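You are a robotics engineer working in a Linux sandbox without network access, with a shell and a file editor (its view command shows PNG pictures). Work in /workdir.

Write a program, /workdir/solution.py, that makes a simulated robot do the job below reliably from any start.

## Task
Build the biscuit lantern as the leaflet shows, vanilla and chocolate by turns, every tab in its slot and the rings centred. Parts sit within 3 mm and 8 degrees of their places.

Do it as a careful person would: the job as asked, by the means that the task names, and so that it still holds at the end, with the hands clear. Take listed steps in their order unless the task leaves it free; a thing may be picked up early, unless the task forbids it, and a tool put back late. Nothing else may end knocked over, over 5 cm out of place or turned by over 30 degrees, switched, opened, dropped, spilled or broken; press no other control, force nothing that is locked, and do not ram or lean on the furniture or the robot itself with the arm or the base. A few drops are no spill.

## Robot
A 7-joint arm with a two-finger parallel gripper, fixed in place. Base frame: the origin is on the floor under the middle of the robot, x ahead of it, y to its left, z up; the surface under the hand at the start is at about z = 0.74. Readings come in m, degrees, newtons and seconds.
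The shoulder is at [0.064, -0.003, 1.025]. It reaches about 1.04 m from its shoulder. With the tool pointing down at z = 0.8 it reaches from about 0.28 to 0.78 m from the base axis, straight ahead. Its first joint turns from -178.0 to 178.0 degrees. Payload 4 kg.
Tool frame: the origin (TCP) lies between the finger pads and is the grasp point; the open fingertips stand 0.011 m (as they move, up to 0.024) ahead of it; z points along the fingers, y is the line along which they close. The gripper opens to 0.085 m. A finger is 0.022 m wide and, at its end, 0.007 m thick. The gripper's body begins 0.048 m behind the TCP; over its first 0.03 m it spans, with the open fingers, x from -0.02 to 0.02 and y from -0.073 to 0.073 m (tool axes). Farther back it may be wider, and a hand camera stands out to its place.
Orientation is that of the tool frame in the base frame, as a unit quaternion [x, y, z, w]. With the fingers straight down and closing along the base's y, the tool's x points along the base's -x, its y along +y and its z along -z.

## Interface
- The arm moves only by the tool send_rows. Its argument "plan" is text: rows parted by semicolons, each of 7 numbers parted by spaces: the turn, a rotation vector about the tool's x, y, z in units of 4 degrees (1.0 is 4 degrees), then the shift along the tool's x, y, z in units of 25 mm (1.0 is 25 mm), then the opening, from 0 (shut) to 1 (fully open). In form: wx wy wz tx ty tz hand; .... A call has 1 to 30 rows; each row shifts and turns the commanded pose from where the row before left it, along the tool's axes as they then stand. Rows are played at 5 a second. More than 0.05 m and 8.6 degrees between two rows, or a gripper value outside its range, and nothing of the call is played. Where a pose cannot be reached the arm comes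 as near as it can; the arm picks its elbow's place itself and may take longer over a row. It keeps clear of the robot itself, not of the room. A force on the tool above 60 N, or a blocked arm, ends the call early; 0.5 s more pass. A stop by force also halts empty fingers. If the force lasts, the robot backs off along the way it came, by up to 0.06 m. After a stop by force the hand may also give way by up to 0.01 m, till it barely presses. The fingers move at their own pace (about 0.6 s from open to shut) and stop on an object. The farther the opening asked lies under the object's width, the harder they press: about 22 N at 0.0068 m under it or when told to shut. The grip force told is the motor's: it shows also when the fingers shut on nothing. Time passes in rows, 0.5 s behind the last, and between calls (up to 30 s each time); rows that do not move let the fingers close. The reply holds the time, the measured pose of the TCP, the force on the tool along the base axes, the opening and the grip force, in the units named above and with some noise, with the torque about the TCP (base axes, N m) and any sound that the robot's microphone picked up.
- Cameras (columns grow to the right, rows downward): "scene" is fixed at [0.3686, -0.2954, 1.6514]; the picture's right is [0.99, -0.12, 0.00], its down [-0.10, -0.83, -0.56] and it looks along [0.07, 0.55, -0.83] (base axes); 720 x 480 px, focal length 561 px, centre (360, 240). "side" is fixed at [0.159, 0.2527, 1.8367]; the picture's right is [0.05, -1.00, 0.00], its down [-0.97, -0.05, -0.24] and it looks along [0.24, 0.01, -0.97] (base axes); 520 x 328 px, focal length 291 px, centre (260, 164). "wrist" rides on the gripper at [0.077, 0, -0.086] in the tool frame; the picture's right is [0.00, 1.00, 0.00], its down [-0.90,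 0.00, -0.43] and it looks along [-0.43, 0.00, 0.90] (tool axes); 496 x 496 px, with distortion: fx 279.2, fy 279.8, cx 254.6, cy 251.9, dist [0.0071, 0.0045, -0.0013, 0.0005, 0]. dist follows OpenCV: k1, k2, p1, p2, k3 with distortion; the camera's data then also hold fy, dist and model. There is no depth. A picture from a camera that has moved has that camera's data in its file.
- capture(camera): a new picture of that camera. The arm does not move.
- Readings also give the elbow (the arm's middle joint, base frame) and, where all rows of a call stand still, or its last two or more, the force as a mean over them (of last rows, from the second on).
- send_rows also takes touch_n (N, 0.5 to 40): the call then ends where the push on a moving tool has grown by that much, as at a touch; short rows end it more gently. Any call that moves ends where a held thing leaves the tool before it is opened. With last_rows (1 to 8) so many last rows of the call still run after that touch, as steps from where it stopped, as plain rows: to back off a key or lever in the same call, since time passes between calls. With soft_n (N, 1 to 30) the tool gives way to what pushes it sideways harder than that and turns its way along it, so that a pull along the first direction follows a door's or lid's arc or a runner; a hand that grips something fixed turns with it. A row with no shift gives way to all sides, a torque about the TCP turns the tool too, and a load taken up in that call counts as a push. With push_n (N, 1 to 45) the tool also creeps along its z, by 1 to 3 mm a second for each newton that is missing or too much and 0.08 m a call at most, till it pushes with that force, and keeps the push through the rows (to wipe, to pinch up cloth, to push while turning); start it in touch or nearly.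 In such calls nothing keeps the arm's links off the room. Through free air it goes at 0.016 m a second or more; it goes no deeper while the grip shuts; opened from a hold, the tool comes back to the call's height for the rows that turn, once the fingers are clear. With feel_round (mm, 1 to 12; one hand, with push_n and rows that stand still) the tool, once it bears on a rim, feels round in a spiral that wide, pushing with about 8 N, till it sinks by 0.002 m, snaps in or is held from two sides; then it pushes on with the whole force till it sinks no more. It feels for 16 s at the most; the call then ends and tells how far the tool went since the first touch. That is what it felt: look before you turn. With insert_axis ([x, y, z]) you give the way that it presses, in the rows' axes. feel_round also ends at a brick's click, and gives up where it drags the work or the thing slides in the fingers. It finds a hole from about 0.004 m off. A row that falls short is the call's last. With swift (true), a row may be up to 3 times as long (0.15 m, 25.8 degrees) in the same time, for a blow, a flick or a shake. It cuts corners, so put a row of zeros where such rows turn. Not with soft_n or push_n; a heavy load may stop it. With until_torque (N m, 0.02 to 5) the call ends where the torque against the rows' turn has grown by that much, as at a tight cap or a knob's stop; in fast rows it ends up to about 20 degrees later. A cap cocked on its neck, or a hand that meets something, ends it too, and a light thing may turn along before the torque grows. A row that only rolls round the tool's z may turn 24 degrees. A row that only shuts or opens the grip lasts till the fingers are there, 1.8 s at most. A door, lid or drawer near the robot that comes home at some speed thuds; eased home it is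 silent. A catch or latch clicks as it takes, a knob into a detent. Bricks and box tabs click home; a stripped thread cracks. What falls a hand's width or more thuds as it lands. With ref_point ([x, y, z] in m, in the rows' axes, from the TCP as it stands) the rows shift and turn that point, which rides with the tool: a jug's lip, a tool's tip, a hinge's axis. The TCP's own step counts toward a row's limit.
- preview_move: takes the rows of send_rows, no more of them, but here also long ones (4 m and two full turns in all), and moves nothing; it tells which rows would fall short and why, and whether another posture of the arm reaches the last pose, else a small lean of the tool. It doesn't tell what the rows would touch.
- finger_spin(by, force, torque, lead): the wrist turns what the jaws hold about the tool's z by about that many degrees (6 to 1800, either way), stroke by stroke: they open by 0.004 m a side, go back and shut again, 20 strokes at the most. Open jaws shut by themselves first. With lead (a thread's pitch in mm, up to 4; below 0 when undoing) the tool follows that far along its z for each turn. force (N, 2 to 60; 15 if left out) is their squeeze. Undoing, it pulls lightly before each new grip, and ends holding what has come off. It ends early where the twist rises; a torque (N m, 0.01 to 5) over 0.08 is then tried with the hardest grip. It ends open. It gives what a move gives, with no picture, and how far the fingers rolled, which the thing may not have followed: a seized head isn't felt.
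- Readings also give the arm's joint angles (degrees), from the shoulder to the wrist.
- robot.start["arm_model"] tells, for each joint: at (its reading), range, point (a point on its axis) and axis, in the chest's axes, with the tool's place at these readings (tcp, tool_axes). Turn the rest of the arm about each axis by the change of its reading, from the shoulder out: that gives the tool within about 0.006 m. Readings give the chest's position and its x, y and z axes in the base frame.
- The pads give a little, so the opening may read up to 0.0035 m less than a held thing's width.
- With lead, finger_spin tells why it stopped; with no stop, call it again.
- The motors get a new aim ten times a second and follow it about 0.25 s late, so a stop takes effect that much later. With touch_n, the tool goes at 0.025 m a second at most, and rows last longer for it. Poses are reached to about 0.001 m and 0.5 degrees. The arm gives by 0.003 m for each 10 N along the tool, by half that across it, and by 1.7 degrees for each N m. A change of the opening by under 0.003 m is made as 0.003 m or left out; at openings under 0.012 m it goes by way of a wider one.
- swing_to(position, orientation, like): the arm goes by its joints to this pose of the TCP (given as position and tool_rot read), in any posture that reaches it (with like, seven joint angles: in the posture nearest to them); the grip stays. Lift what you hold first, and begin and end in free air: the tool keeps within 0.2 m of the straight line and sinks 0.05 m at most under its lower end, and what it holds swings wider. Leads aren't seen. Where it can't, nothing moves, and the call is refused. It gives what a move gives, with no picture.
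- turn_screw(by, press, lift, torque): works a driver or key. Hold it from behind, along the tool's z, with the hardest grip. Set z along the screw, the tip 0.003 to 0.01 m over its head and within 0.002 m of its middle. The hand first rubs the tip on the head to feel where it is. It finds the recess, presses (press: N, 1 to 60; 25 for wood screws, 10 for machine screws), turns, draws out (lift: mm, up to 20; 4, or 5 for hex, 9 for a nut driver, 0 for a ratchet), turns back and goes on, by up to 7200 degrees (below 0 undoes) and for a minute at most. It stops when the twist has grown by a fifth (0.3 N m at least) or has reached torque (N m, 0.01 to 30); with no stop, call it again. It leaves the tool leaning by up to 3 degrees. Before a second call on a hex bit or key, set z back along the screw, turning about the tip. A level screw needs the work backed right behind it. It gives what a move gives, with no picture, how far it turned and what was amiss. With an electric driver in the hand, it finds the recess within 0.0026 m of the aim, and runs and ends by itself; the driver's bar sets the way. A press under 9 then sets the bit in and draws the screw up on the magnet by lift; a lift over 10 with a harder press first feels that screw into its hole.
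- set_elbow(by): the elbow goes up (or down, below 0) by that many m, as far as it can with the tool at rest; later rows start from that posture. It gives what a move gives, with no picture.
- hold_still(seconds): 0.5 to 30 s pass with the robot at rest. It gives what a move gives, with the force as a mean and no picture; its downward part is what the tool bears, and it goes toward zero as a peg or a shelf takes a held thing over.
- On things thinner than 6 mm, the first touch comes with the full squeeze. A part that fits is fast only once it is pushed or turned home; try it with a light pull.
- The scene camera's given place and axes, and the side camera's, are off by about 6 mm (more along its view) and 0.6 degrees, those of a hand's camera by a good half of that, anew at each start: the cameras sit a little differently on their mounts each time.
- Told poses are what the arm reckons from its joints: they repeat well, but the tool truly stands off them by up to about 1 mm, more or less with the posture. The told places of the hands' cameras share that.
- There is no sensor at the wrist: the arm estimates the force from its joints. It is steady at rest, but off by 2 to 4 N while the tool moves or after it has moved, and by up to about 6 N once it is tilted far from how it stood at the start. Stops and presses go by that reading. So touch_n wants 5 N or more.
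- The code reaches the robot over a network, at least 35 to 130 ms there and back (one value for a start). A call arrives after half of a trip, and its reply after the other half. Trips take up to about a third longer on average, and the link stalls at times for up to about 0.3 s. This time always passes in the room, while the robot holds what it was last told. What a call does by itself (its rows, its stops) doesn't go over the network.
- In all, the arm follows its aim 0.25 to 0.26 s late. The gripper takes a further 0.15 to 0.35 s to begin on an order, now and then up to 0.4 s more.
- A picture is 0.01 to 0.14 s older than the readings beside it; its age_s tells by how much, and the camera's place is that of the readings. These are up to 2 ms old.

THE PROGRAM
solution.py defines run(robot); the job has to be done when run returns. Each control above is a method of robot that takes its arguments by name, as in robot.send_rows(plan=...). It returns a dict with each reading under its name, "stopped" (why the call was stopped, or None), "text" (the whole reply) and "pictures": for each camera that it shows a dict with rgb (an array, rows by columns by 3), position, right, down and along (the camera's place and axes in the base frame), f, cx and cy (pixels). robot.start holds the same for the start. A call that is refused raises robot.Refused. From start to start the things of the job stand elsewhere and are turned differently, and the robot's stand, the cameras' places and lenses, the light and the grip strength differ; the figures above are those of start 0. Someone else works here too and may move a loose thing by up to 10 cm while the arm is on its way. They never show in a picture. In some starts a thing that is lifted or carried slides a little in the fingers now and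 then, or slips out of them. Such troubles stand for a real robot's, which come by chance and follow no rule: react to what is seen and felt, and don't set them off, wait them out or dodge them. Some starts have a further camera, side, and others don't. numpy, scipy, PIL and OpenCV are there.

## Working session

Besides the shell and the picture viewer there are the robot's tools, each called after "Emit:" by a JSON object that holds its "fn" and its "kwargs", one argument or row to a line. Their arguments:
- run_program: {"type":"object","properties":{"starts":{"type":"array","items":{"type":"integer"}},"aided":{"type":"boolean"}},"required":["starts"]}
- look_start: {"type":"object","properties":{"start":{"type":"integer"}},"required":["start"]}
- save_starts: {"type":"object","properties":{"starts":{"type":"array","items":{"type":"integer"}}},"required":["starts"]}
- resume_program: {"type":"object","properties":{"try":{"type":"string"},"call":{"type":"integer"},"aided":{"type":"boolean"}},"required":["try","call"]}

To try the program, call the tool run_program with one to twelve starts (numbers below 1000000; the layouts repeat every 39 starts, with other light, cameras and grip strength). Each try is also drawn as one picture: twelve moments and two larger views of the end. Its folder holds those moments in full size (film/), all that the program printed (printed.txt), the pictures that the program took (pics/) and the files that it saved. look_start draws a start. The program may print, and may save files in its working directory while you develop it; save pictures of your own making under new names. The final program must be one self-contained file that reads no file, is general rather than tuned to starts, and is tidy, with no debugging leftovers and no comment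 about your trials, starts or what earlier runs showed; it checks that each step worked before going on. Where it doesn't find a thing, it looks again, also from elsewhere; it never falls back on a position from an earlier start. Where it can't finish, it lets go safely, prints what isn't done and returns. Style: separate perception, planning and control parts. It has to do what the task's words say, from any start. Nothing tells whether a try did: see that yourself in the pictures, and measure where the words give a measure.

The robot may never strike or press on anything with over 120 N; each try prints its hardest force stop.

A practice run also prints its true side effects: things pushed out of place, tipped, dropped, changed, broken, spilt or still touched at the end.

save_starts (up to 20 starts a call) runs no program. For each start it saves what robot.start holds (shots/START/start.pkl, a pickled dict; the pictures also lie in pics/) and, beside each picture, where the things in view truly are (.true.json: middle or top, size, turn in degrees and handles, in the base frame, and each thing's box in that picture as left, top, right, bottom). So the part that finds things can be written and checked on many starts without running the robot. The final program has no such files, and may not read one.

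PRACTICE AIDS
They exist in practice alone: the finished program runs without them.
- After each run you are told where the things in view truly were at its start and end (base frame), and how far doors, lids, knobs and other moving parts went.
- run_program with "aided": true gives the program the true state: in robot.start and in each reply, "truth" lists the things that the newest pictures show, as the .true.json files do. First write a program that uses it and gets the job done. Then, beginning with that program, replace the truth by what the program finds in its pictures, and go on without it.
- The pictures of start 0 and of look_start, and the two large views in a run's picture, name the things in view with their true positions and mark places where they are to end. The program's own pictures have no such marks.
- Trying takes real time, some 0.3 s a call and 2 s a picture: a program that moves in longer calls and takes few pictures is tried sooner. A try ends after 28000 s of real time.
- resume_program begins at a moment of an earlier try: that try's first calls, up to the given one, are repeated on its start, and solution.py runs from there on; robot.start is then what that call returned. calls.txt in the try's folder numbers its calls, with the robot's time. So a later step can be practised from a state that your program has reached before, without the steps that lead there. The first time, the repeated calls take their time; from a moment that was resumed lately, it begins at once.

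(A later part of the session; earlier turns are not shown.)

```bash
cd /workdir; cat > truth.py <<'E'
import json,glob,pickle,numpy as np
def things(i):
    out=[]
    for c in ('scene','wrist','side'):
        try: t=json.load(open(f'/workdir/shots/{i}/pics/000_{c}.true.json'))['things']
        except FileNotFoundError: continue
        for a in t:
            if not any(b['name']==a['name'] and b.get('centre')==a.get('centre') for b in out): out.append(a)
    return out
def start(i): return pickle.load(open(f'/workdir/shots/{i}/start.pkl','rb'))
E
python3 -c "
from truth import *
import collections
names=collections.Counter()
for i in range(40):
    T=things(i)
    for t in T: names[t['name'],tuple(t['size'])]+=1
print(names)
for i in range(40):
    T=things(i)
    print('---',i,list(start(i)['pictures']))
    for t in T:
        if 'window' in t['name'] or 'leaf b' in t['name']: continue
        print('  ',{k:v for k,v in t.items() if k not in('box','size')})
"
```

```text
Counter({('vanilla window biscuit', (0.048, 0.007, 0.097)): 120, ('chocolate leaf biscuit', (0.034, 0.007, 0.041)): 120, ('chocolate window biscuit', (0.048, 0.007, 0.097)): 120, ('vanilla leaf biscuit', (0.034, 0.007, 0.041)): 120, ('battery candle', (0.037, 0.037, 0.048)): 40, ('roof biscuit', (0.143, 0.124, 0.014)): 40, ('largest ring biscuit', (0.082, 0.082, 0.011)): 40, ('large ring biscuit', (0.071, 0.071, 0.011)): 40})
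--- 0 ['scene', 'wrist', 'side']
   {'name': 'battery candle', 'centre': [0.345, 0.131, 0.758], 'yaw': 56.0, 'tilt': 90, 'foot_top_z': [0.732, 0.784]}
   {'name': 'roof biscuit', 'centre': [0.114, 0.375, 0.757], 'yaw': -54.0, 'tilt': 0, 'foot_top_z': [0.75, 0.764]}
   {'name': 'largest ring biscuit', 'centre': [0.343, 0.518, 0.755], 'yaw': -74.0, 'tilt': 0, 'foot_top_z': [0.75, 0.761]}
   {'name': 'large ring biscuit', 'centre': [0.263, 0.631, 0.755], 'yaw': -133.0, 'tilt': 0, 'foot_top_z': [0.75, 0.761]}
--- 1 ['scene', 'wrist', 'side']
   {'name': 'battery candle', 'centre': [0.428, 0.158, 0.774], 'yaw': -169.0, 'tilt': 0, 'foot_top_z': [0.75, 0.798]}
   {'name': 'roof biscuit', 'centre': [0.162, 0.512, 0.757], 'yaw': -49.0, 'tilt': 0, 'foot_top_z': [0.75, 0.764]}
   {'name': 'largest ring biscuit', 'centre': [0.319, 0.613, 0.755], 'yaw': -49.0, 'tilt': 0, 'foot_top_z': [0.75, 0.761]}
   {'name': 'large ring biscuit', 'centre': [0.223, 0.75, 0.755], 'yaw': 117.0, 'tilt': 0, 'foot_top_z': [0.75, 0.761]}
--- 2 ['scene', 'wrist', 'side']
   {'name': 'battery candle', 'centre': [0.39, 0.101, 0.774], 'yaw': -71.0, 'tilt': 0, 'foot_top_z': [0.75, 0.798]}
   {'name': 'roof biscuit', 'centre': [0.209, 0.404, 0.757], 'yaw': 141.0, 'tilt': 0, 'foot_top_z': [0.75, 0.764]}
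   {'name': 'largest ring biscuit', 'centre': [0.307, 0.535, 0.755], 'yaw': -118.0, 'tilt': 0, 'foot_top_z': [0.75, 0.761]}
   {'name': 'large ring biscuit', 'centre': [0.266, 0.672, 0.755], 'yaw': 75.0, 'tilt': 0, 'foot_top_z': [0.75, 0.761]}
--- 3 ['scene', 'wrist', 'side']
   {'name': 'battery candle', 'centre': [0.518, 0.025, 0.774], 'yaw': -86.0, 'tilt': 0, 'foot_top_z': [0.75, 0.798]}
   {'name': 'roof biscuit', 'centre': [0.064, 0.502, 0.757], 'yaw': 30.0, 'tilt': 0, 'foot_top_z': [0.75, 0.764]}
   {'name': 'largest ring biscuit', 'centre': [0.294, 0.6, 0.755], 'yaw': -102.0, 'tilt': 0, 'foot_top_z': [0.75, 0.761]}
   {'name': 'large ring biscuit', 'centre': [0.186, 0.772, 0.753], 'yaw': -71.0, 'tilt': 13, 'foot_top_z': [0.737, 0.769]}
--- 4 ['scene', 'wrist', 'side']
   {'name': 'battery candle', 'centre': [0.315, -0.078, 0.774], 'yaw': -41.0, 'tilt': 0, 'foot_top_z': [0.75, 0.798]}
   {'name': 'roof biscuit', 'centre': [0.367, 0.357, 0.757], 'yaw': -92.0, 'tilt': 0, 'foot_top_z': [0.75, 0.764]}
   {'name': 'largest ring biscuit', 'centre': [0.537, 0.309, 0.755], 'yaw': -7.0, 'tilt': 0, 'foot_top_z': [0.75, 0.761]}
   {'name': 'large ring biscuit', 'centre': [0.615, 0.43, 0.755], 'yaw': -175.0, 'tilt': 0, 'foot_top_z': [0.75, 0.761]}
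--- 5 ['scene', 'wrist', 'side']
   {'name': 'battery candle', 'centre': [0.344, -0.143, 0.774], 'yaw': 100.0, 'tilt': 0, 'foot_top_z': [0.75, 0.798]}
   {'name': 'roof biscuit', 'centre': [0.338, 0.212, 0.757], 'yaw': -116.0, 'tilt': 0, 'foot_top_z': [0.75, 0.764]}
   {'name': 'largest ring biscuit', 'centre': [0.529, 0.157, 0.755], 'yaw': -31.0, 'tilt': 0, 'foot_top_z': [0.75, 0.761]}
   {'name': 'large ring biscuit', 'centre': [0.57, 0.338, 0.755], 'yaw': -97.0, 'tilt': 0, 'foot_top_z': [0.75, 0.761]}
--- 6 ['scene', 'wrist', 'side']
   {'name': 'battery candle', 'centre': [0.345, 0.19, 0.774], 'yaw': -108.0, 'tilt': 0, 'foot_top_z': [0.75, 0.798]}
   {'name': 'roof biscuit', 'centre': [0.075, 0.462, 0.757], 'yaw': 7.0, 'tilt': 0, 'foot_top_z': [0.75, 0.764]}
   {'name': 'largest ring biscuit', 'centre': [0.274, 0.607, 0.755], 'yaw': -163.0, 'tilt': 0, 'foot_top_z': [0.75, 0.761]}
   {'name': 'large ring biscuit', 'centre': [0.182, 0.761, 0.755], 'yaw': -28.0, 'tilt': 0, 'foot_top_z': [0.75, 0.761]}
--- 7 ['scene', 'wrist', 'side']
   {'name': 'battery candle', 'centre': [0.317, 0.165, 0.774], 'yaw': 57.0, 'tilt': 0, 'foot_top_z': [0.75, 0.798]}
   {'name': 'roof biscuit', 'centre': [0.098, 0.467, 0.757], 'yaw': -16.0, 'tilt': 0, 'foot_top_z': [0.75, 0.764]}
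   {'name': 'largest ring biscuit', 'centre': [0.276, 0.567, 0.755], 'yaw': 129.0, 'tilt': 0, 'foot_top_z': [0.75, 0.761]}
   {'name': 'large ring biscuit', 'centre': [0.15, 0.744, 0.755], 'yaw': -46.0, 'tilt': 0, 'foot_top_z': [0.75, 0.761]}
--- 8 ['scene', 'wrist', 'side']
   {'name': 'battery candle', 'centre': [0.451, 0.054, 0.774], 'yaw': -53.0, 'tilt': 0, 'foot_top_z': [0.75, 0.798]}
   {'name': 'roof biscuit', 'centre': [0.176, 0.344, 0.757], 'yaw': -54.0, 'tilt': 0, 'foot_top_z': [0.75, 0.764]}
   {'name': 'largest ring biscuit', 'centre': [0.333, 0.521, 0.755], 'yaw': -44.0, 'tilt': 0, 'foot_top_z': [0.75, 0.761]}
   {'name': 'large ring biscuit', 'centre': [0.271, 0.617, 0.755], 'yaw': 124.0, 'tilt': 0, 'foot_top_z': [0.75, 0.761]}
--- 9 ['scene', 'wrist', 'side']
   {'name': 'battery candle', 'centre': [0.434, 0.128, 0.774], 'yaw': 71.0, 'tilt': 0, 'foot_top_z': [0.75, 0.798]}
   {'name': 'roof biscuit', 'centre': [0.151, 0.415, 0.757], 'yaw': -75.0, 'tilt': 0, 'foot_top_z': [0.75, 0.764]}
   {'name': 'largest ring biscuit', 'centre': [0.286, 0.569, 0.755], 'yaw': -81.0, 'tilt': 0, 'foot_top_z': [0.75, 0.761]}
   {'name': 'large ring biscuit', 'centre': [0.214, 0.669, 0.755], 'yaw': -143.0, 'tilt': 0, 'foot_top_z': [0.75, 0.761]}
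--- 10 ['scene', 'wrist', 'side']
   {'name': 'battery candle', 'centre': [0.295, -0.179, 0.758], 'yaw': -180.0, 'tilt': 90, 'foot_top_z': [0.732, 0.784]}
   {'name': 'roof biscuit', 'centre': [0.343, 0.152, 0.757], 'yaw': 75.0, 'tilt': 0, 'foot_top_z': [0.75, 0.764]}
   {'name': 'largest ring biscuit', 'centre': [0.537, 0.108, 0.755], 'yaw': 20.0, 'tilt': 0, 'foot_top_z': [0.75, 0.761]}
   {'name': 'large ring biscuit', 'centre': [0.607, 0.306, 0.755], 'yaw': 46.0, 'tilt': 0, 'foot_top_z': [0.75, 0.761]}
--- 11 ['scene', 'wrist', 'side']
   {'name': 'battery candle', 'centre': [0.273, 0.226, 0.769], 'yaw': 121.0, 'tilt': 27, 'foot_top_z': [0.737, 0.801]}
   {'name': 'roof biscuit', 'centre': [0.067, 0.52, 0.757], 'yaw': -43.0, 'tilt': 0, 'foot_top_z': [0.75, 0.764]}
   {'name': 'largest ring biscuit', 'centre': [0.207, 0.617, 0.755], 'yaw': 92.0, 'tilt': 0, 'foot_top_z': [0.75, 0.761]}
   {'name': 'large ring biscuit', 'centre': [0.134, 0.797, 0.755], 'yaw': 50.0, 'tilt': 16, 'foot_top_z': [0.739, 0.77]}
--- 12 ['scene', 'wrist', 'side']
   {'name': 'battery candle', 'centre': [0.492, 0.055, 0.774], 'yaw': -142.0, 'tilt': 0, 'foot_top_z': [0.75, 0.798]}
   {'name': 'roof biscuit', 'centre': [0.063, 0.573, 0.757], 'yaw': -130.0, 'tilt': 0, 'foot_top_z': [0.75, 0.764]}
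   {'name': 'largest ring biscuit', 'centre': [0.249, 0.727, 0.755], 'yaw': 132.0, 'tilt': 0, 'foot_top_z': [0.75, 0.761]}
   {'name': 'large ring biscuit', 'centre': [0.192, 0.82, 0.755], 'yaw': 148.0, 'tilt': 0, 'foot_top_z': [0.75, 0.761]}
--- 13 ['scene', 'wrist', 'side']
   {'name': 'battery candle', 'centre': [0.401, -0.19, 0.758], 'yaw': -92.0, 'tilt': 90, 'foot_top_z': [0.736, 0.78]}
   {'name': 'roof biscuit', 'centre': [0.517, 0.235, 0.757], 'yaw': -172.0, 'tilt': 0, 'foot_top_z': [0.75, 0.764]}
   {'name': 'largest ring biscuit', 'centre': [0.717, 0.224, 0.755], 'yaw': 83.0, 'tilt': 0, 'foot_top_z': [0.75, 0.761]}
   {'name': 'large ring biscuit', 'centre': [0.75, 0.373, 0.755], 'yaw': -128.0, 'tilt': 0, 'foot_top_z': [0.75, 0.761]}
--- 14 ['scene', 'wrist', 'side']
   {'name': 'battery candle', 'centre': [0.305, -0.075, 0.774], 'yaw': 61.0, 'tilt': 0, 'foot_top_z': [0.75, 0.798]}
   {'name': 'roof biscuit', 'centre': [0.327, 0.3, 0.757], 'yaw': -180.0, 'tilt': 0, 'foot_top_z': [0.75, 0.764]}
   {'name': 'largest ring biscuit', 'centre': [0.557, 0.325, 0.755], 'yaw': -91.0, 'tilt': 0, 'foot_top_z': [0.75, 0.761]}
   {'name': 'large ring biscuit', 'centre': [0.611, 0.479, 0.755], 'yaw': -6.0, 'tilt': 0, 'foot_top_z': [0.75, 0.761]}
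--- 15 ['scene', 'wrist', 'side']
   {'name': 'battery candle', 'centre': [0.311, -0.172, 0.774], 'yaw': 74.0, 'tilt': 0, 'foot_top_z': [0.75, 0.798]}
   {'name': 'roof biscuit', 'centre': [0.315, 0.224, 0.757], 'yaw': -109.0, 'tilt': 0, 'foot_top_z': [0.75, 0.764]}
   {'name': 'largest ring biscuit', 'centre': [0.574, 0.187, 0.755], 'yaw': -137.0, 'tilt': 0, 'foot_top_z': [0.75, 0.761]}
   {'name': 'large ring biscuit', 'centre': [0.566, 0.356, 0.755], 'yaw': 56.0, 'tilt': 0, 'foot_top_z': [0.75, 0.761]}
--- 16 ['scene', 'wrist', 'side']
   {'name': 'battery candle', 'centre': [0.299, -0.286, 0.774], 'yaw': -171.0, 'tilt': 0, 'foot_top_z': [0.75, 0.798]}
   {'name': 'roof biscuit', 'centre': [0.361, 0.179, 0.757], 'yaw': 111.0, 'tilt': 0, 'foot_top_z': [0.75, 0.764]}
   {'name': 'largest ring biscuit', 'centre': [0.53, 0.173, 0.755], 'yaw': -126.0, 'tilt': 0, 'foot_top_z': [0.75, 0.761]}
   {'name': 'large ring biscuit', 'centre': [0.604, 0.286, 0.755], 'yaw': -80.0, 'tilt': 0, 'foot_top_z': [0.75, 0.761]}
--- 17 ['scene', 'wrist', 'side']
   {'name': 'battery candle', 'centre': [0.465, 0.083, 0.774], 'yaw': 129.0, 'tilt': 0, 'foot_top_z': [0.75, 0.798]}
   {'name': 'roof biscuit', 'centre': [0.164, 0.438, 0.757], 'yaw': 9.0, 'tilt': 0, 'foot_top_z': [0.75, 0.764]}
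   {'name': 'largest ring biscuit', 'centre': [0.328, 0.625, 0.755], 'yaw': -145.0, 'tilt': 0, 'foot_top_z': [0.75, 0.761]}
   {'name': 'large ring biscuit', 'centre': [0.268, 0.735, 0.755], 'yaw': -5.0, 'tilt': 0, 'foot_top_z': [0.75, 0.761]}
--- 18 ['scene', 'wrist', 'side']
   {'name': 'battery candle', 'centre': [0.276, -0.226, 0.768], 'yaw': -30.0, 'tilt': 20, 'foot_top_z': [0.737, 0.8]}
   {'name': 'roof biscuit', 'centre': [0.404, 0.153, 0.757], 'yaw': -7.0, 'tilt': 0, 'foot_top_z': [0.75, 0.764]}
   {'name': 'largest ring biscuit', 'centre': [0.567, 0.111, 0.755], 'yaw': 120.0, 'tilt': 0, 'foot_top_z': [0.75, 0.761]}
   {'name': 'large ring biscuit', 'centre': [0.603, 0.291, 0.755], 'yaw': 117.0, 'tilt': 0, 'foot_top_z': [0.75, 0.761]}
--- 19 ['scene', 'wrist', 'side']
   {'name': 'battery candle', 'centre': [0.27, -0.309, 0.774], 'yaw': 176.0, 'tilt': 0, 'foot_top_z': [0.75, 0.798]}
   {'name': 'roof biscuit', 'centre': [0.276, 0.105, 0.757], 'yaw': -64.0, 'tilt': 0, 'foot_top_z': [0.75, 0.764]}
   {'name': 'largest ring biscuit', 'centre': [0.516, 0.109, 0.755], 'yaw': 49.0, 'tilt': 0, 'foot_top_z': [0.75, 0.761]}
   {'name': 'large ring biscuit', 'centre': [0.496, 0.23, 0.755], 'yaw': 25.0, 'tilt': 0, 'foot_top_z': [0.75, 0.761]}
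--- 20 ['scene', 'wrist', 'side']
   {'name': 'battery candle', 'centre': [0.235, -0.398, 0.774], 'yaw': 81.0, 'tilt': 0, 'foot_top_z': [0.75, 0.798]}
   {'name': 'roof biscuit', 'centre': [0.316, 0.173, 0.757], 'yaw': -97.0, 'tilt': 0, 'foot_top_z': [0.75, 0.764]}
   {'name': 'largest ring biscuit', 'centre': [0.493, 0.164, 0.755], 'yaw': 176.0, 'tilt': 0, 'foot_top_z': [0.75, 0.761]}
   {'name': 'large ring biscuit', 'centre': [0.567, 0.276, 0.755], 'yaw': -103.0, 'tilt': 0, 'foot_top_z': [0.75, 0.761]}
--- 21 ['scene', 'wrist', 'side']
   {'name': 'battery candle', 'centre': [0.364, -0.155, 0.759], 'yaw': 161.0, 'tilt': 90, 'foot_top_z': [0.738, 0.779]}
   {'name': 'roof biscuit', 'centre': [0.323, 0.186, 0.757], 'yaw': -89.0, 'tilt': 0, 'foot_top_z': [0.75, 0.764]}
   {'name': 'largest ring biscuit', 'centre': [0.487, 0.144, 0.755], 'yaw': 20.0, 'tilt': 0, 'foot_top_z': [0.75, 0.761]}
   {'name': 'large ring biscuit', 'centre': [0.511, 0.319, 0.755], 'yaw': -89.0, 'tilt': 0, 'foot_top_z': [0.75, 0.761]}
--- 22 ['scene', 'wrist', 'side']
   {'name': 'battery candle', 'centre': [0.303, -0.286, 0.774], 'yaw': -9.0, 'tilt': 0, 'foot_top_z': [0.75, 0.798]}
   {'name': 'roof biscuit', 'centre': [0.362, 0.129, 0.757], 'yaw': 87.0, 'tilt': 0, 'foot_top_z': [0.75, 0.764]}
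   {'name': 'largest ring biscuit', 'centre': [0.567, 0.12, 0.755], 'yaw': -68.0, 'tilt': 0, 'foot_top_z': [0.75, 0.761]}
   {'name': 'large ring biscuit', 'centre': [0.573, 0.278, 0.755], 'yaw': -156.0, 'tilt': 0, 'foot_top_z': [0.75, 0.761]}
--- 23 ['scene', 'wrist', 'side']
   {'name': 'battery candle', 'centre': [0.472, 0.215, 0.774], 'yaw': -149.0, 'tilt': 0, 'foot_top_z': [0.75, 0.798]}
   {'name': 'roof biscuit', 'centre': [0.189, 0.492, 0.757], 'yaw': -159.0, 'tilt': 0, 'foot_top_z': [0.75, 0.764]}
   {'name': 'largest ring biscuit', 'centre': [0.332, 0.638, 0.755], 'yaw': -8.0, 'tilt': 0, 'foot_top_z': [0.75, 0.761]}
   {'name': 'large ring biscuit', 'centre': [0.292, 0.815, 0.752], 'yaw': -44.0, 'tilt': 12, 'foot_top_z': [0.739, 0.765]}
--- 24 ['scene', 'wrist', 'side']
   {'name': 'battery candle', 'centre': [0.37, 0.122, 0.774], 'yaw': -165.0, 'tilt': 0, 'foot_top_z': [0.75, 0.798]}
   {'name': 'roof biscuit', 'centre': [0.129, 0.472, 0.757], 'yaw': -58.0, 'tilt': 0, 'foot_top_z': [0.75, 0.764]}
   {'name': 'largest ring biscuit', 'centre': [0.267, 0.606, 0.755], 'yaw': -161.0, 'tilt': 0, 'foot_top_z': [0.75, 0.761]}
   {'name': 'large ring biscuit', 'centre': [0.185, 0.756, 0.754], 'yaw': -109.0, 'tilt': 15, 'foot_top_z': [0.736, 0.771]}
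--- 25 ['scene', 'wrist', 'side']
   {'name': 'battery candle', 'centre': [0.286, -0.097, 0.774], 'yaw': 71.0, 'tilt': 0, 'foot_top_z': [0.75, 0.798]}
   {'name': 'roof biscuit', 'centre': [0.368, 0.292, 0.757], 'yaw': -103.0, 'tilt': 0, 'foot_top_z': [0.75, 0.764]}
   {'name': 'largest ring biscuit', 'centre': [0.57, 0.316, 0.755], 'yaw': 83.0, 'tilt': 0, 'foot_top_z': [0.75, 0.761]}
   {'name': 'large ring biscuit', 'centre': [0.589, 0.423, 0.755], 'yaw': 26.0, 'tilt': 0, 'foot_top_z': [0.75, 0.761]}
--- 26 ['scene', 'wrist', 'side']
   {'name': 'battery candle', 'centre': [0.418, 0.108, 0.774], 'yaw': -121.0, 'tilt': 0, 'foot_top_z': [0.75, 0.798]}
   {'name': 'roof biscuit', 'centre': [0.088, 0.476, 0.757], 'yaw': -44.0, 'tilt': 0, 'foot_top_z': [0.75, 0.764]}
   {'name': 'largest ring biscuit', 'centre': [0.249, 0.557, 0.755], 'yaw': 89.0, 'tilt': 0, 'foot_top_z': [0.75, 0.761]}
   {'name': 'large ring biscuit', 'centre': [0.133, 0.733, 0.755], 'yaw': 102.0, 'tilt': 0, 'foot_top_z': [0.75, 0.761]}
--- 27 ['scene', 'wrist', 'side']
   {'name': 'battery candle', 'centre': [0.406, 0.071, 0.774], 'yaw': 163.0, 'tilt': 0, 'foot_top_z': [0.75, 0.798]}
   {'name': 'roof biscuit', 'centre': [0.168, 0.371, 0.757], 'yaw': 101.0, 'tilt': 0, 'foot_top_z': [0.75, 0.764]}
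   {'name': 'largest ring biscuit', 'centre': [0.315, 0.523, 0.755], 'yaw': -33.0, 'tilt': 0, 'foot_top_z': [0.75, 0.761]}
   {'name': 'large ring biscuit', 'centre': [0.209, 0.654, 0.755], 'yaw': -45.0, 'tilt': 0, 'foot_top_z': [0.75, 0.761]}
--- 28 ['scene', 'wrist', 'side']
   {'name': 'battery candle', 'centre': [0.386, -0.49, 0.769], 'yaw': -76.0, 'tilt': 27, 'foot_top_z': [0.737, 0.801]}
   {'name': 'roof biscuit', 'centre': [0.285, 0.203, 0.757], 'yaw': -67.0, 'tilt': 0, 'foot_top_z': [0.75, 0.764]}
   {'name': 'largest ring biscuit', 'centre': [0.504, 0.168, 0.755], 'yaw': -159.0, 'tilt': 0, 'foot_top_z': [0.75, 0.761]}
   {'name': 'large ring biscuit', 'centre': [0.525, 0.296, 0.755], 'yaw': -71.0, 'tilt': 0, 'foot_top_z': [0.75, 0.761]}
--- 29 ['scene', 'wrist', 'side']
   {'name': 'battery candle', 'centre': [0.621, -0.061, 0.774], 'yaw': 84.0, 'tilt': 0, 'foot_top_z': [0.75, 0.798]}
   {'name': 'roof biscuit', 'centre': [0.247, 0.384, 0.757], 'yaw': -7.0, 'tilt': 0, 'foot_top_z': [0.75, 0.764]}
   {'name': 'largest ring biscuit', 'centre': [0.411, 0.561, 0.755], 'yaw': 22.0, 'tilt': 0, 'foot_top_z': [0.75, 0.761]}
   {'name': 'large ring biscuit', 'centre': [0.308, 0.634, 0.755], 'yaw': -96.0, 'tilt': 0, 'foot_top_z': [0.75, 0.761]}
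--- 30 ['scene', 'wrist', 'side']
   {'name': 'battery candle', 'centre': [0.336, -0.033, 0.769], 'yaw': 134.0, 'tilt': 26, 'foot_top_z': [0.736, 0.802]}
   {'name': 'roof biscuit', 'centre': [0.329, 0.337, 0.757], 'yaw': -28.0, 'tilt': 0, 'foot_top_z': [0.75, 0.764]}
   {'name': 'largest ring biscuit', 'centre': [0.56, 0.249, 0.755], 'yaw': 168.0, 'tilt': 0, 'foot_top_z': [0.75, 0.761]}
   {'name': 'large ring biscuit', 'centre': [0.594, 0.428, 0.755], 'yaw': -117.0, 'tilt': 0, 'foot_top_z': [0.75, 0.761]}
--- 31 ['scene', 'wrist', 'side']
   {'name': 'battery candle', 'centre': [0.356, 0.237, 0.769], 'yaw': -56.0, 'tilt': 22, 'foot_top_z': [0.738, 0.799]}
   {'name': 'roof biscuit', 'centre': [0.191, 0.517, 0.757], 'yaw': -150.0, 'tilt': 0, 'foot_top_z': [0.75, 0.764]}
   {'name': 'largest ring biscuit', 'centre': [0.318, 0.668, 0.755], 'yaw': -46.0, 'tilt': 0, 'foot_top_z': [0.75, 0.761]}
   {'name': 'large ring biscuit', 'centre': [0.214, 0.783, 0.755], 'yaw': -46.0, 'tilt': 0, 'foot_top_z': [0.75, 0.761]}
--- 32 ['scene', 'wrist', 'side']
   {'name': 'battery candle', 'centre': [0.246, -0.294, 0.774], 'yaw': -105.0, 'tilt': 0, 'foot_top_z': [0.75, 0.798]}
   {'name': 'roof biscuit', 'centre': [0.339, 0.233, 0.757], 'yaw': -172.0, 'tilt': 0, 'foot_top_z': [0.75, 0.764]}
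   {'name': 'largest ring biscuit', 'centre': [0.501, 0.263, 0.755], 'yaw': -92.0, 'tilt': 0, 'foot_top_z': [0.75, 0.761]}
   {'name': 'large ring biscuit', 'centre': [0.554, 0.39, 0.755], 'yaw': 56.0, 'tilt': 0, 'foot_top_z': [0.75, 0.761]}
--- 33 ['scene', 'wrist', 'side']
   {'name': 'battery candle', 'centre': [0.341, -0.035, 0.769], 'yaw': 81.0, 'tilt': 23, 'foot_top_z': [0.738, 0.799]}
   {'name': 'roof biscuit', 'centre': [0.277, 0.347, 0.757], 'yaw': -79.0, 'tilt': 0, 'foot_top_z': [0.75, 0.764]}
   {'name': 'largest ring biscuit', 'centre': [0.496, 0.282, 0.755], 'yaw': 149.0, 'tilt': 0, 'foot_top_z': [0.75, 0.761]}
   {'name': 'large ring biscuit', 'centre': [0.522, 0.475, 0.755], 'yaw': -92.0, 'tilt': 0, 'foot_top_z': [0.75, 0.761]}
--- 34 ['scene', 'wrist', 'side']
   {'name': 'battery candle', 'centre': [0.405, 0.142, 0.769], 'yaw': -69.0, 'tilt': 26, 'foot_top_z': [0.736, 0.802]}
   {'name': 'roof biscuit', 'centre': [0.158, 0.437, 0.757], 'yaw': -66.0, 'tilt': 0, 'foot_top_z': [0.75, 0.764]}
   {'name': 'largest ring biscuit', 'centre': [0.391, 0.534, 0.755], 'yaw': -153.0, 'tilt': 14, 'foot_top_z': [0.737, 0.773]}
   {'name': 'large ring biscuit', 'centre': [0.282, 0.667, 0.755], 'yaw': 52.0, 'tilt': 0, 'foot_top_z': [0.75, 0.761]}
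--- 35 ['scene', 'wrist', 'side']
   {'name': 'battery candle', 'centre': [0.386, 0.132, 0.774], 'yaw': 140.0, 'tilt': 0, 'foot_top_z': [0.75, 0.798]}
   {'name': 'roof biscuit', 'centre': [0.063, 0.474, 0.757], 'yaw': 148.0, 'tilt': 0, 'foot_top_z': [0.75, 0.764]}
   {'name': 'largest ring biscuit', 'centre': [0.272, 0.601, 0.755], 'yaw': -27.0, 'tilt': 0, 'foot_top_z': [0.75, 0.761]}
   {'name': 'large ring biscuit', 'centre': [0.188, 0.738, 0.755], 'yaw': -45.0, 'tilt': 0, 'foot_top_z': [0.75, 0.761]}
--- 36 ['scene', 'wrist', 'side']
   {'name': 'battery candle', 'centre': [0.307, -0.448, 0.769], 'yaw': -129.0, 'tilt': 22, 'foot_top_z': [0.737, 0.8]}
   {'name': 'roof biscuit', 'centre': [0.401, 0.182, 0.757], 'yaw': -172.0, 'tilt': 0, 'foot_top_z': [0.75, 0.764]}
   {'name': 'largest ring biscuit', 'centre': [0.569, 0.151, 0.755], 'yaw': -10.0, 'tilt': 0, 'foot_top_z': [0.75, 0.761]}
   {'name': 'large ring biscuit', 'centre': [0.616, 0.316, 0.755], 'yaw': -173.0, 'tilt': 0, 'foot_top_z': [0.75, 0.761]}
--- 37 ['scene', 'wrist', 'side']
   {'name': 'battery candle', 'centre': [0.538, -0.415, 0.758], 'yaw': -179.0, 'tilt': 90, 'foot_top_z': [0.732, 0.784]}
   {'name': 'roof biscuit', 'centre': [0.425, 0.258, 0.757], 'yaw': -43.0, 'tilt': 0, 'foot_top_z': [0.75, 0.764]}
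   {'name': 'largest ring biscuit', 'centre': [0.688, 0.219, 0.755], 'yaw': -178.0, 'tilt': 0, 'foot_top_z': [0.75, 0.761]}
   {'name': 'large ring biscuit', 'centre': [0.668, 0.37, 0.755], 'yaw': 71.0, 'tilt': 0, 'foot_top_z': [0.75, 0.761]}
--- 38 ['scene', 'wrist', 'side']
   {'name': 'battery candle', 'centre': [0.319, -0.104, 0.774], 'yaw': -129.0, 'tilt': 0, 'foot_top_z': [0.75, 0.798]}
   {'name': 'roof biscuit', 'centre': [0.333, 0.321, 0.757], 'yaw': 3.0, 'tilt': 0, 'foot_top_z': [0.75, 0.764]}
   {'name': 'largest ring biscuit', 'centre': [0.558, 0.276, 0.755], 'yaw': -102.0, 'tilt': 0, 'foot_top_z': [0.75, 0.761]}
   {'name': 'large ring biscuit', 'centre': [0.554, 0.43, 0.755], 'yaw': 99.0, 'tilt': 0, 'foot_top_z': [0.75, 0.761]}
--- 39 ['scene', 'wrist', 'side']
   {'name': 'battery candle', 'centre': [0.345, 0.131, 0.758], 'yaw': 56.0, 'tilt': 90, 'foot_top_z': [0.732, 0.784]}
   {'name': 'roof biscuit', 'centre': [0.114, 0.375, 0.757], 'yaw': -54.0, 'tilt': 0, 'foot_top_z': [0.75, 0.764]}
   {'name': 'largest ring biscuit', 'centre': [0.343, 0.518, 0.755], 'yaw': -74.0, 'tilt': 0, 'foot_top_z': [0.75, 0.761]}
   {'name': 'large ring biscuit', 'centre': [0.263, 0.631, 0.755], 'yaw': -133.0, 'tilt': 0, 'foot_top_z': [0.75, 0.761]}
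```

```bash
cd /workdir; python3 -c "
import pickle,numpy as np,cv2
ims=[]
for i in range(18,40):
    s=pickle.load(open(f'shots/{i}/start.pkl','rb'))
    im=s['pictures']['scene']['rgb'][:,:,::-1].copy()
    im=cv2.resize(im,(720,480))
    cv2.putText(im,str(i),(5,25),0,1,(0,0,255),2)
    ims.append(im)
for k in range(0,22,6):
    a=ims[k:k+6]
    while len(a)<6:a.append(a[0]*0)
    cv2.imwrite(f'v/sc{k+18}.png',np.vstack([np.hstack(a[j:j+2]) for j in (0,2,4)]))
"
```

```text
(no output)
```

View /workdir/v/sc18.png

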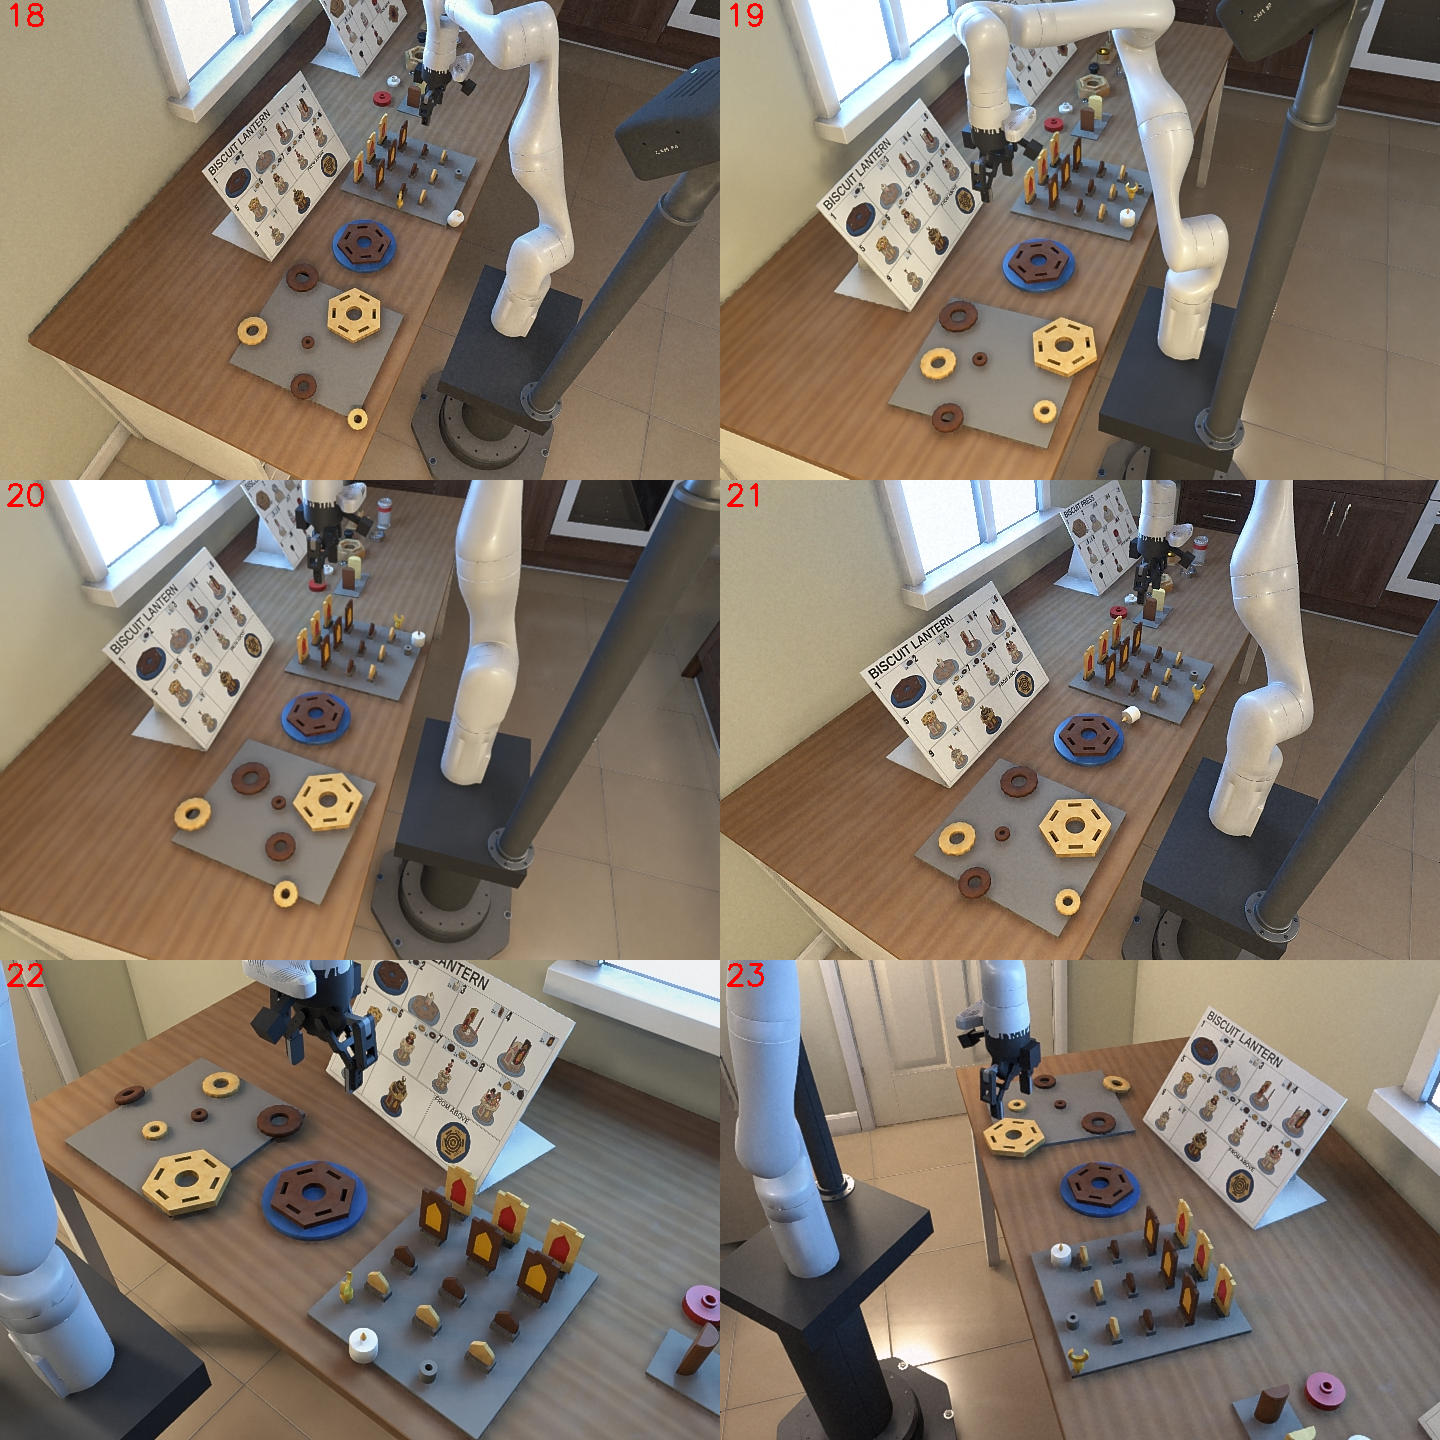

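View /workdir/v/sc24.png

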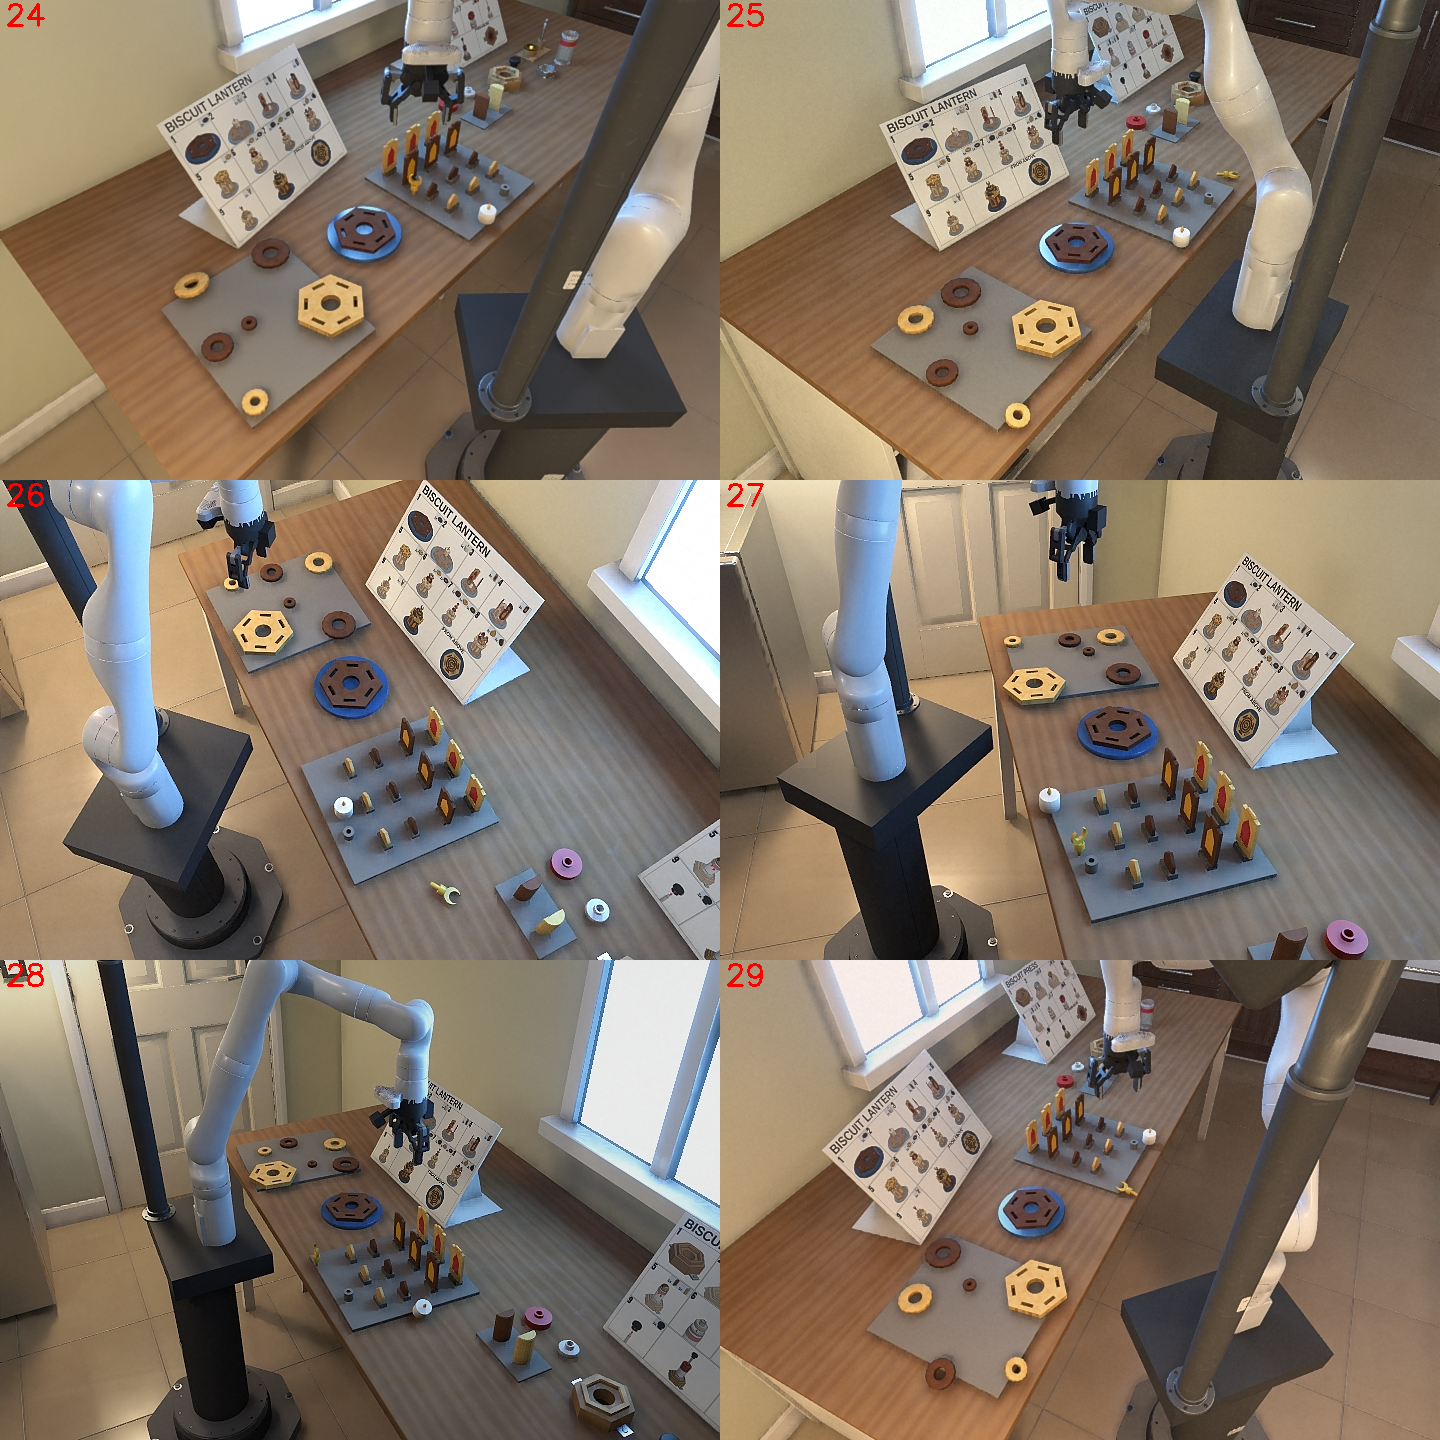

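View /workdir/v/sc30.png

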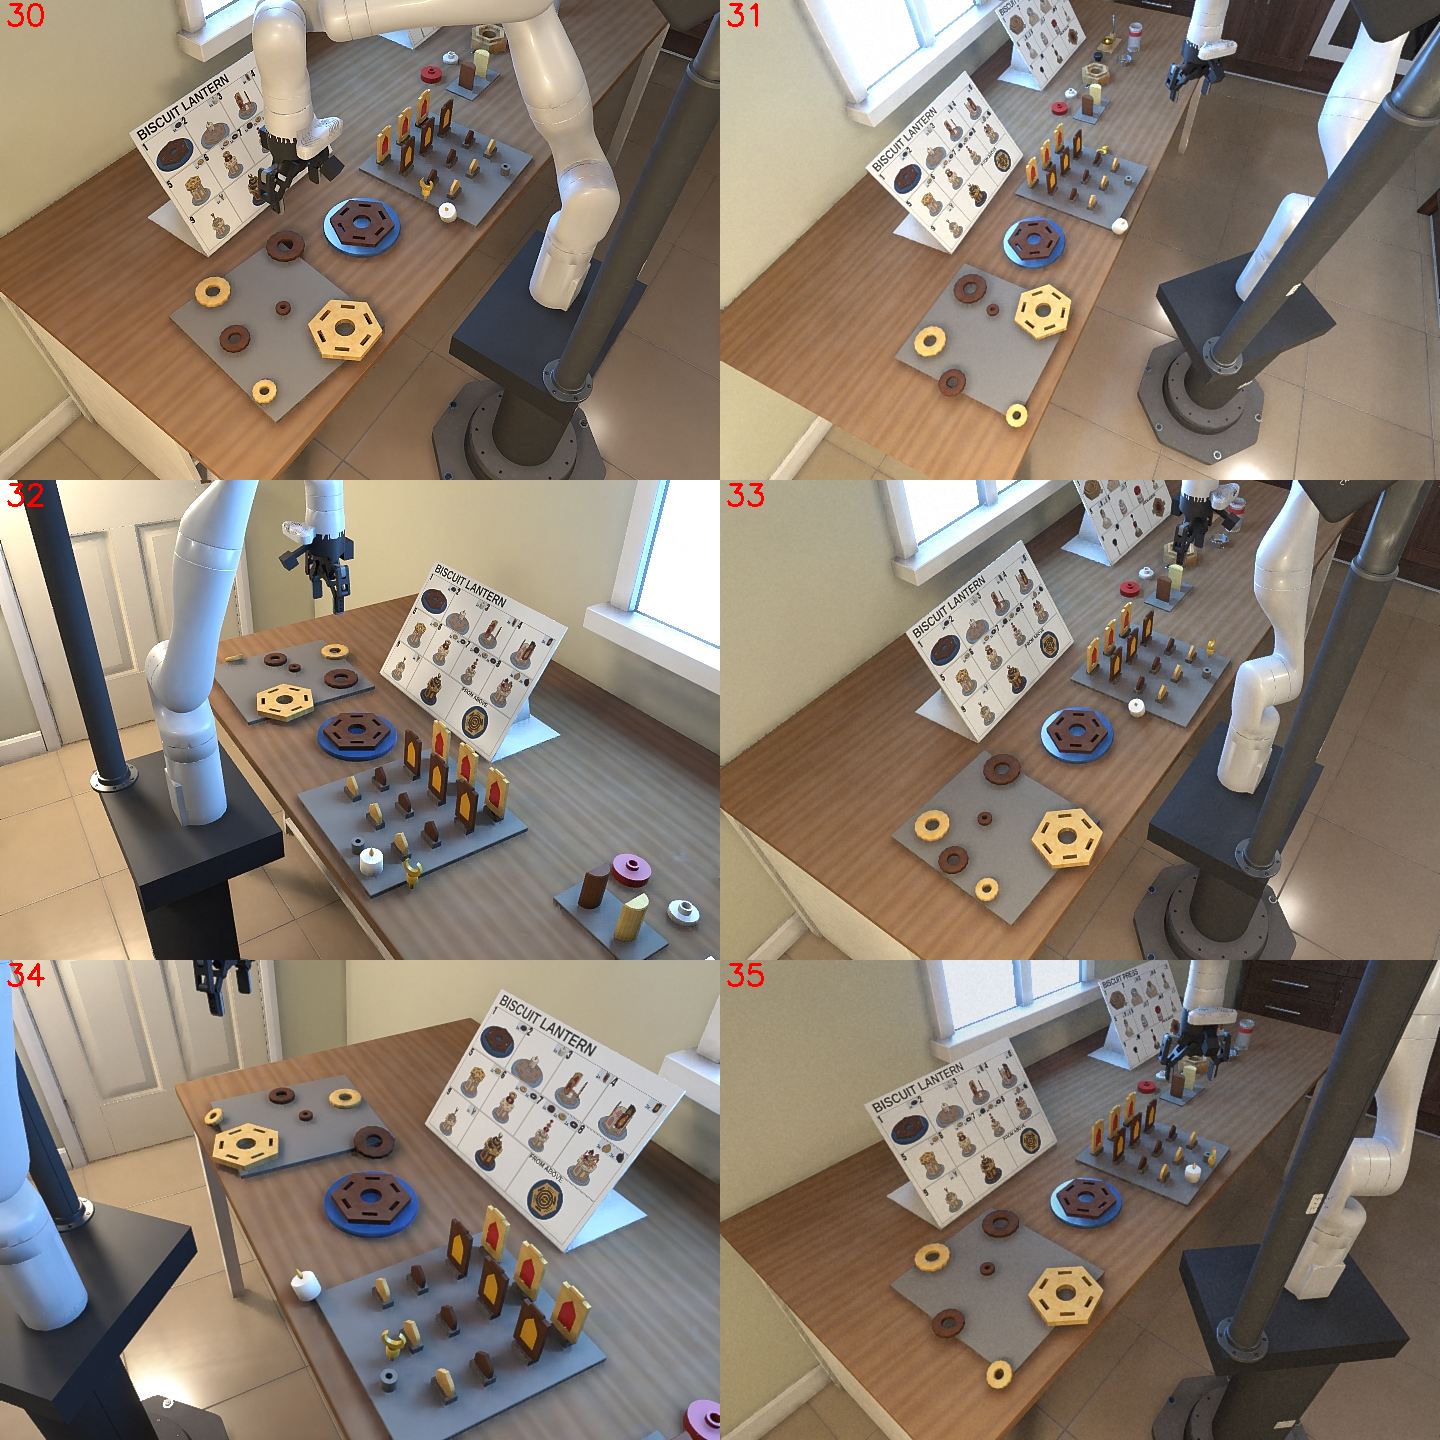

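```bash
cd /workdir; cat > lib0.py <<'E'
import numpy as np, cv2, pickle, time
from scipy.spatial.transform import Rotation as Rot

def down_rot(yaw):
    """tool pointing down; the hand camera stands at -yaw side, looks towards yaw (deg)"""
    return Rot.from_euler('z', yaw, degrees=True).as_matrix() @ np.diag([-1., 1., -1.])

def back(pic, uv, z):
    d = pic['along'] + pic['right']*(uv[0]-pic['cx'])/pic['f'] + pic['down']*(uv[1]-pic['cy'])/pic.get('fy', pic['f'])
    return pic['position'] + d*(z-pic['position'][2])/d[2]

class Arm:
    def __init__(s, robot):
        s.r = robot; s.last = robot.start; s.grip = min(1., robot.start['grip_width']/0.085); s.n = 0
        s.p = np.array(s.last['position']); s.R = Rot.from_quat(s.last['tool_rot']).as_matrix()
    def meas(s):
        return np.array(s.last['position']), Rot.from_quat(s.last['tool_rot']).as_matrix()
    def rows(s, p, R, step=0.04, turn=8., n=None):
        rv = Rot.from_matrix(s.R.T@R).as_rotvec()
        n = n or int(max(1, np.ceil(np.linalg.norm(p-s.p)/step), np.ceil(np.degrees(np.linalg.norm(rv))/turn)))
        out = []; Rc = s.R
        for i in range(n):
            out.append(np.r_[np.degrees(rv)/n/4, Rc.T@(p-s.p)/n/0.025])
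            Rc = Rc@Rot.from_rotvec(rv/n).as_matrix()
        return out
    def send(s, rows, **kw):
        for k in range(0, len(rows), 30):
            s.last = s.r.send_rows(plan='; '.join(' '.join('%.5f'%v for v in r)+' %.4f'%s.grip for r in rows[k:k+30]), **kw)
        return s.last
    def go(s, p, R=None, grip=None, step=0.04, turn=8., show=False, **kw):
        p = np.array(p, float); R = s.R if R is None else R
        if grip is not None: s.grip = grip
        s.send(s.rows(p, R, step, turn), **kw)
        s.p, s.R = p, R
        mp, mR = s.meas()
        print('go', p.round(4), 'err mm', ((mp-p)*1e3).round(1), 'deg', np.degrees(Rot.from_matrix(mR@R.T).as_rotvec()).round(2), 'F', s.last['contact_force'], 'w', s.last['grip_width'], s.last['stopped'], list(s.last.get('pictures', {})), s.last['joint angles'])
        if show: print(s.last['text'])
        if s.last['stopped']: s.p, s.R = mp, mR
        return s.last
    def cap(s, cam='wrist', name=None):
        r = s.r.capture(camera=cam)
        s.n += 1
        pickle.dump(r, open('cap_%s.pkl' % (name or '%03d'%s.n), 'wb'))
        return r
    def look_from(s, cam, target, yaw):
        """tool pose such that the wrist camera is at cam and looks at target, picture's right level"""
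        al = np.array(target, float)-cam; al /= np.linalg.norm(al)
        h = np.array([np.cos(np.radians(yaw)), np.sin(np.radians(yaw)), 0])
        right = np.cross([0, 0, 1.], h); right -= al*(right@al); right /= np.linalg.norm(right)
        dn = np.cross(al, right)
        C = np.c_[right, dn, al]
        T = np.c_[[0, 1., 0], [-0.9026, 0, -0.4304], [-0.4304, 0, 0.9026]]
        R = Rot.from_matrix(C@T.T).as_matrix()
        return np.array(cam)-R@[0.077, 0, -0.086], R
E
python3 -c "
from lib0 import *
from truth import *
s=start(9);p=s['pictures']['scene']
for uv in [(316,144),(481,250)]: print(back(p,uv,0.74))
print(back(p,(325,247),0.764))
print(back(p,(522,425),0.75),back(p,(392,445),0.75))
print([back(p,uv,0.761) for uv in [(155,150),(198,142),(230,160)]])
"
```

```text
[0.34442049 0.63747979 0.74      ]
[0.6546796  0.37179819 0.74      ]
[0.40531591 0.32953253 0.764     ]
[0.69376871 0.04938794 0.75      ] [0.5324117  0.00582115 0.75      ]
[array([0.05205055, 0.55965223, 0.761     ]), array([0.12522413, 0.59271801, 0.761     ]), array([0.19948064, 0.54290407, 0.761     ])]
```

```bash
cd /workdir; cat > exp1.py <<'E'

def run(robot):
    import os
    print(os.getcwd(), os.path.exists('/workdir/lib0.py'))
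    a = Arm(robot)
    t=time.time()
    yaw = 49
    h = np.array([np.cos(np.radians(yaw)), np.sin(np.radians(yaw)), 0]); l = np.array([-h[1], h[0], 0]); z = np.array([0, 0, 1.])
    up = h*np.sin(np.radians(30))+z*np.cos(np.radians(30)); nrm = -h*np.cos(np.radians(30))+z*np.sin(np.radians(30))
    b = np.array([0.5, 0.505, 0.74])
    p, R = a.look_from(b+up*0.15+nrm*0.32, b+up*0.15, yaw)
    a.go(p, R, show=True); r = a.cap(); print(r['text']); print(time.time()-t)
    for v, w in [(0.2, 0.1), (0.2, -0.1), (0.12, -0.1), (0.12, 0.1), (0.07,0.0)]:
        tg = b+up*v+l*w
        p, R = a.look_from(tg+nrm*0.18+z*0.04, tg-up*0.02, yaw)
        a.go(p, R); a.cap()
    a.go([0.36, 0.3, 1.0], down_rot(45))
    for tg, d in [([0.405, 0.33, 0.764], 0.17), ([0.151, 0.415, 0.764], 0.17), ([0.16, 0.59, 0.76], 0.22)]:
        tg = np.array(tg)
        p, R = a.look_from(tg+z*d, tg, 45)
        a.go(p, R); a.cap()
    a.go([0.36, 0.3, 1.0], down_rot(45))
    a.go([0.55, 0.12, 1.0], down_rot(45)); a.cap()
    a.go([0.54, 0.081, 0.85], down_rot(45)); a.cap()
    a.go([0.54, 0.081, 0.93], down_rot(45)); a.cap()
    a.go([0.631, 0.173, 0.93], down_rot(45)); a.cap()
    a.go([0.631, 0.173, 0.88], down_rot(45)); a.cap()
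    a.go([0.68, 0.04, 0.9], down_rot(45)); a.cap()
    a.go([0.68, 0.04, 0.86], down_rot(90)); a.cap()
    a.go([0.68, 0.04, 0.9], down_rot(0)); a.cap()
    a.cap('scene')
    print(time.time()-t)
E
cat lib0.py exp1.py > solution.py
```

```text
(no output)
```

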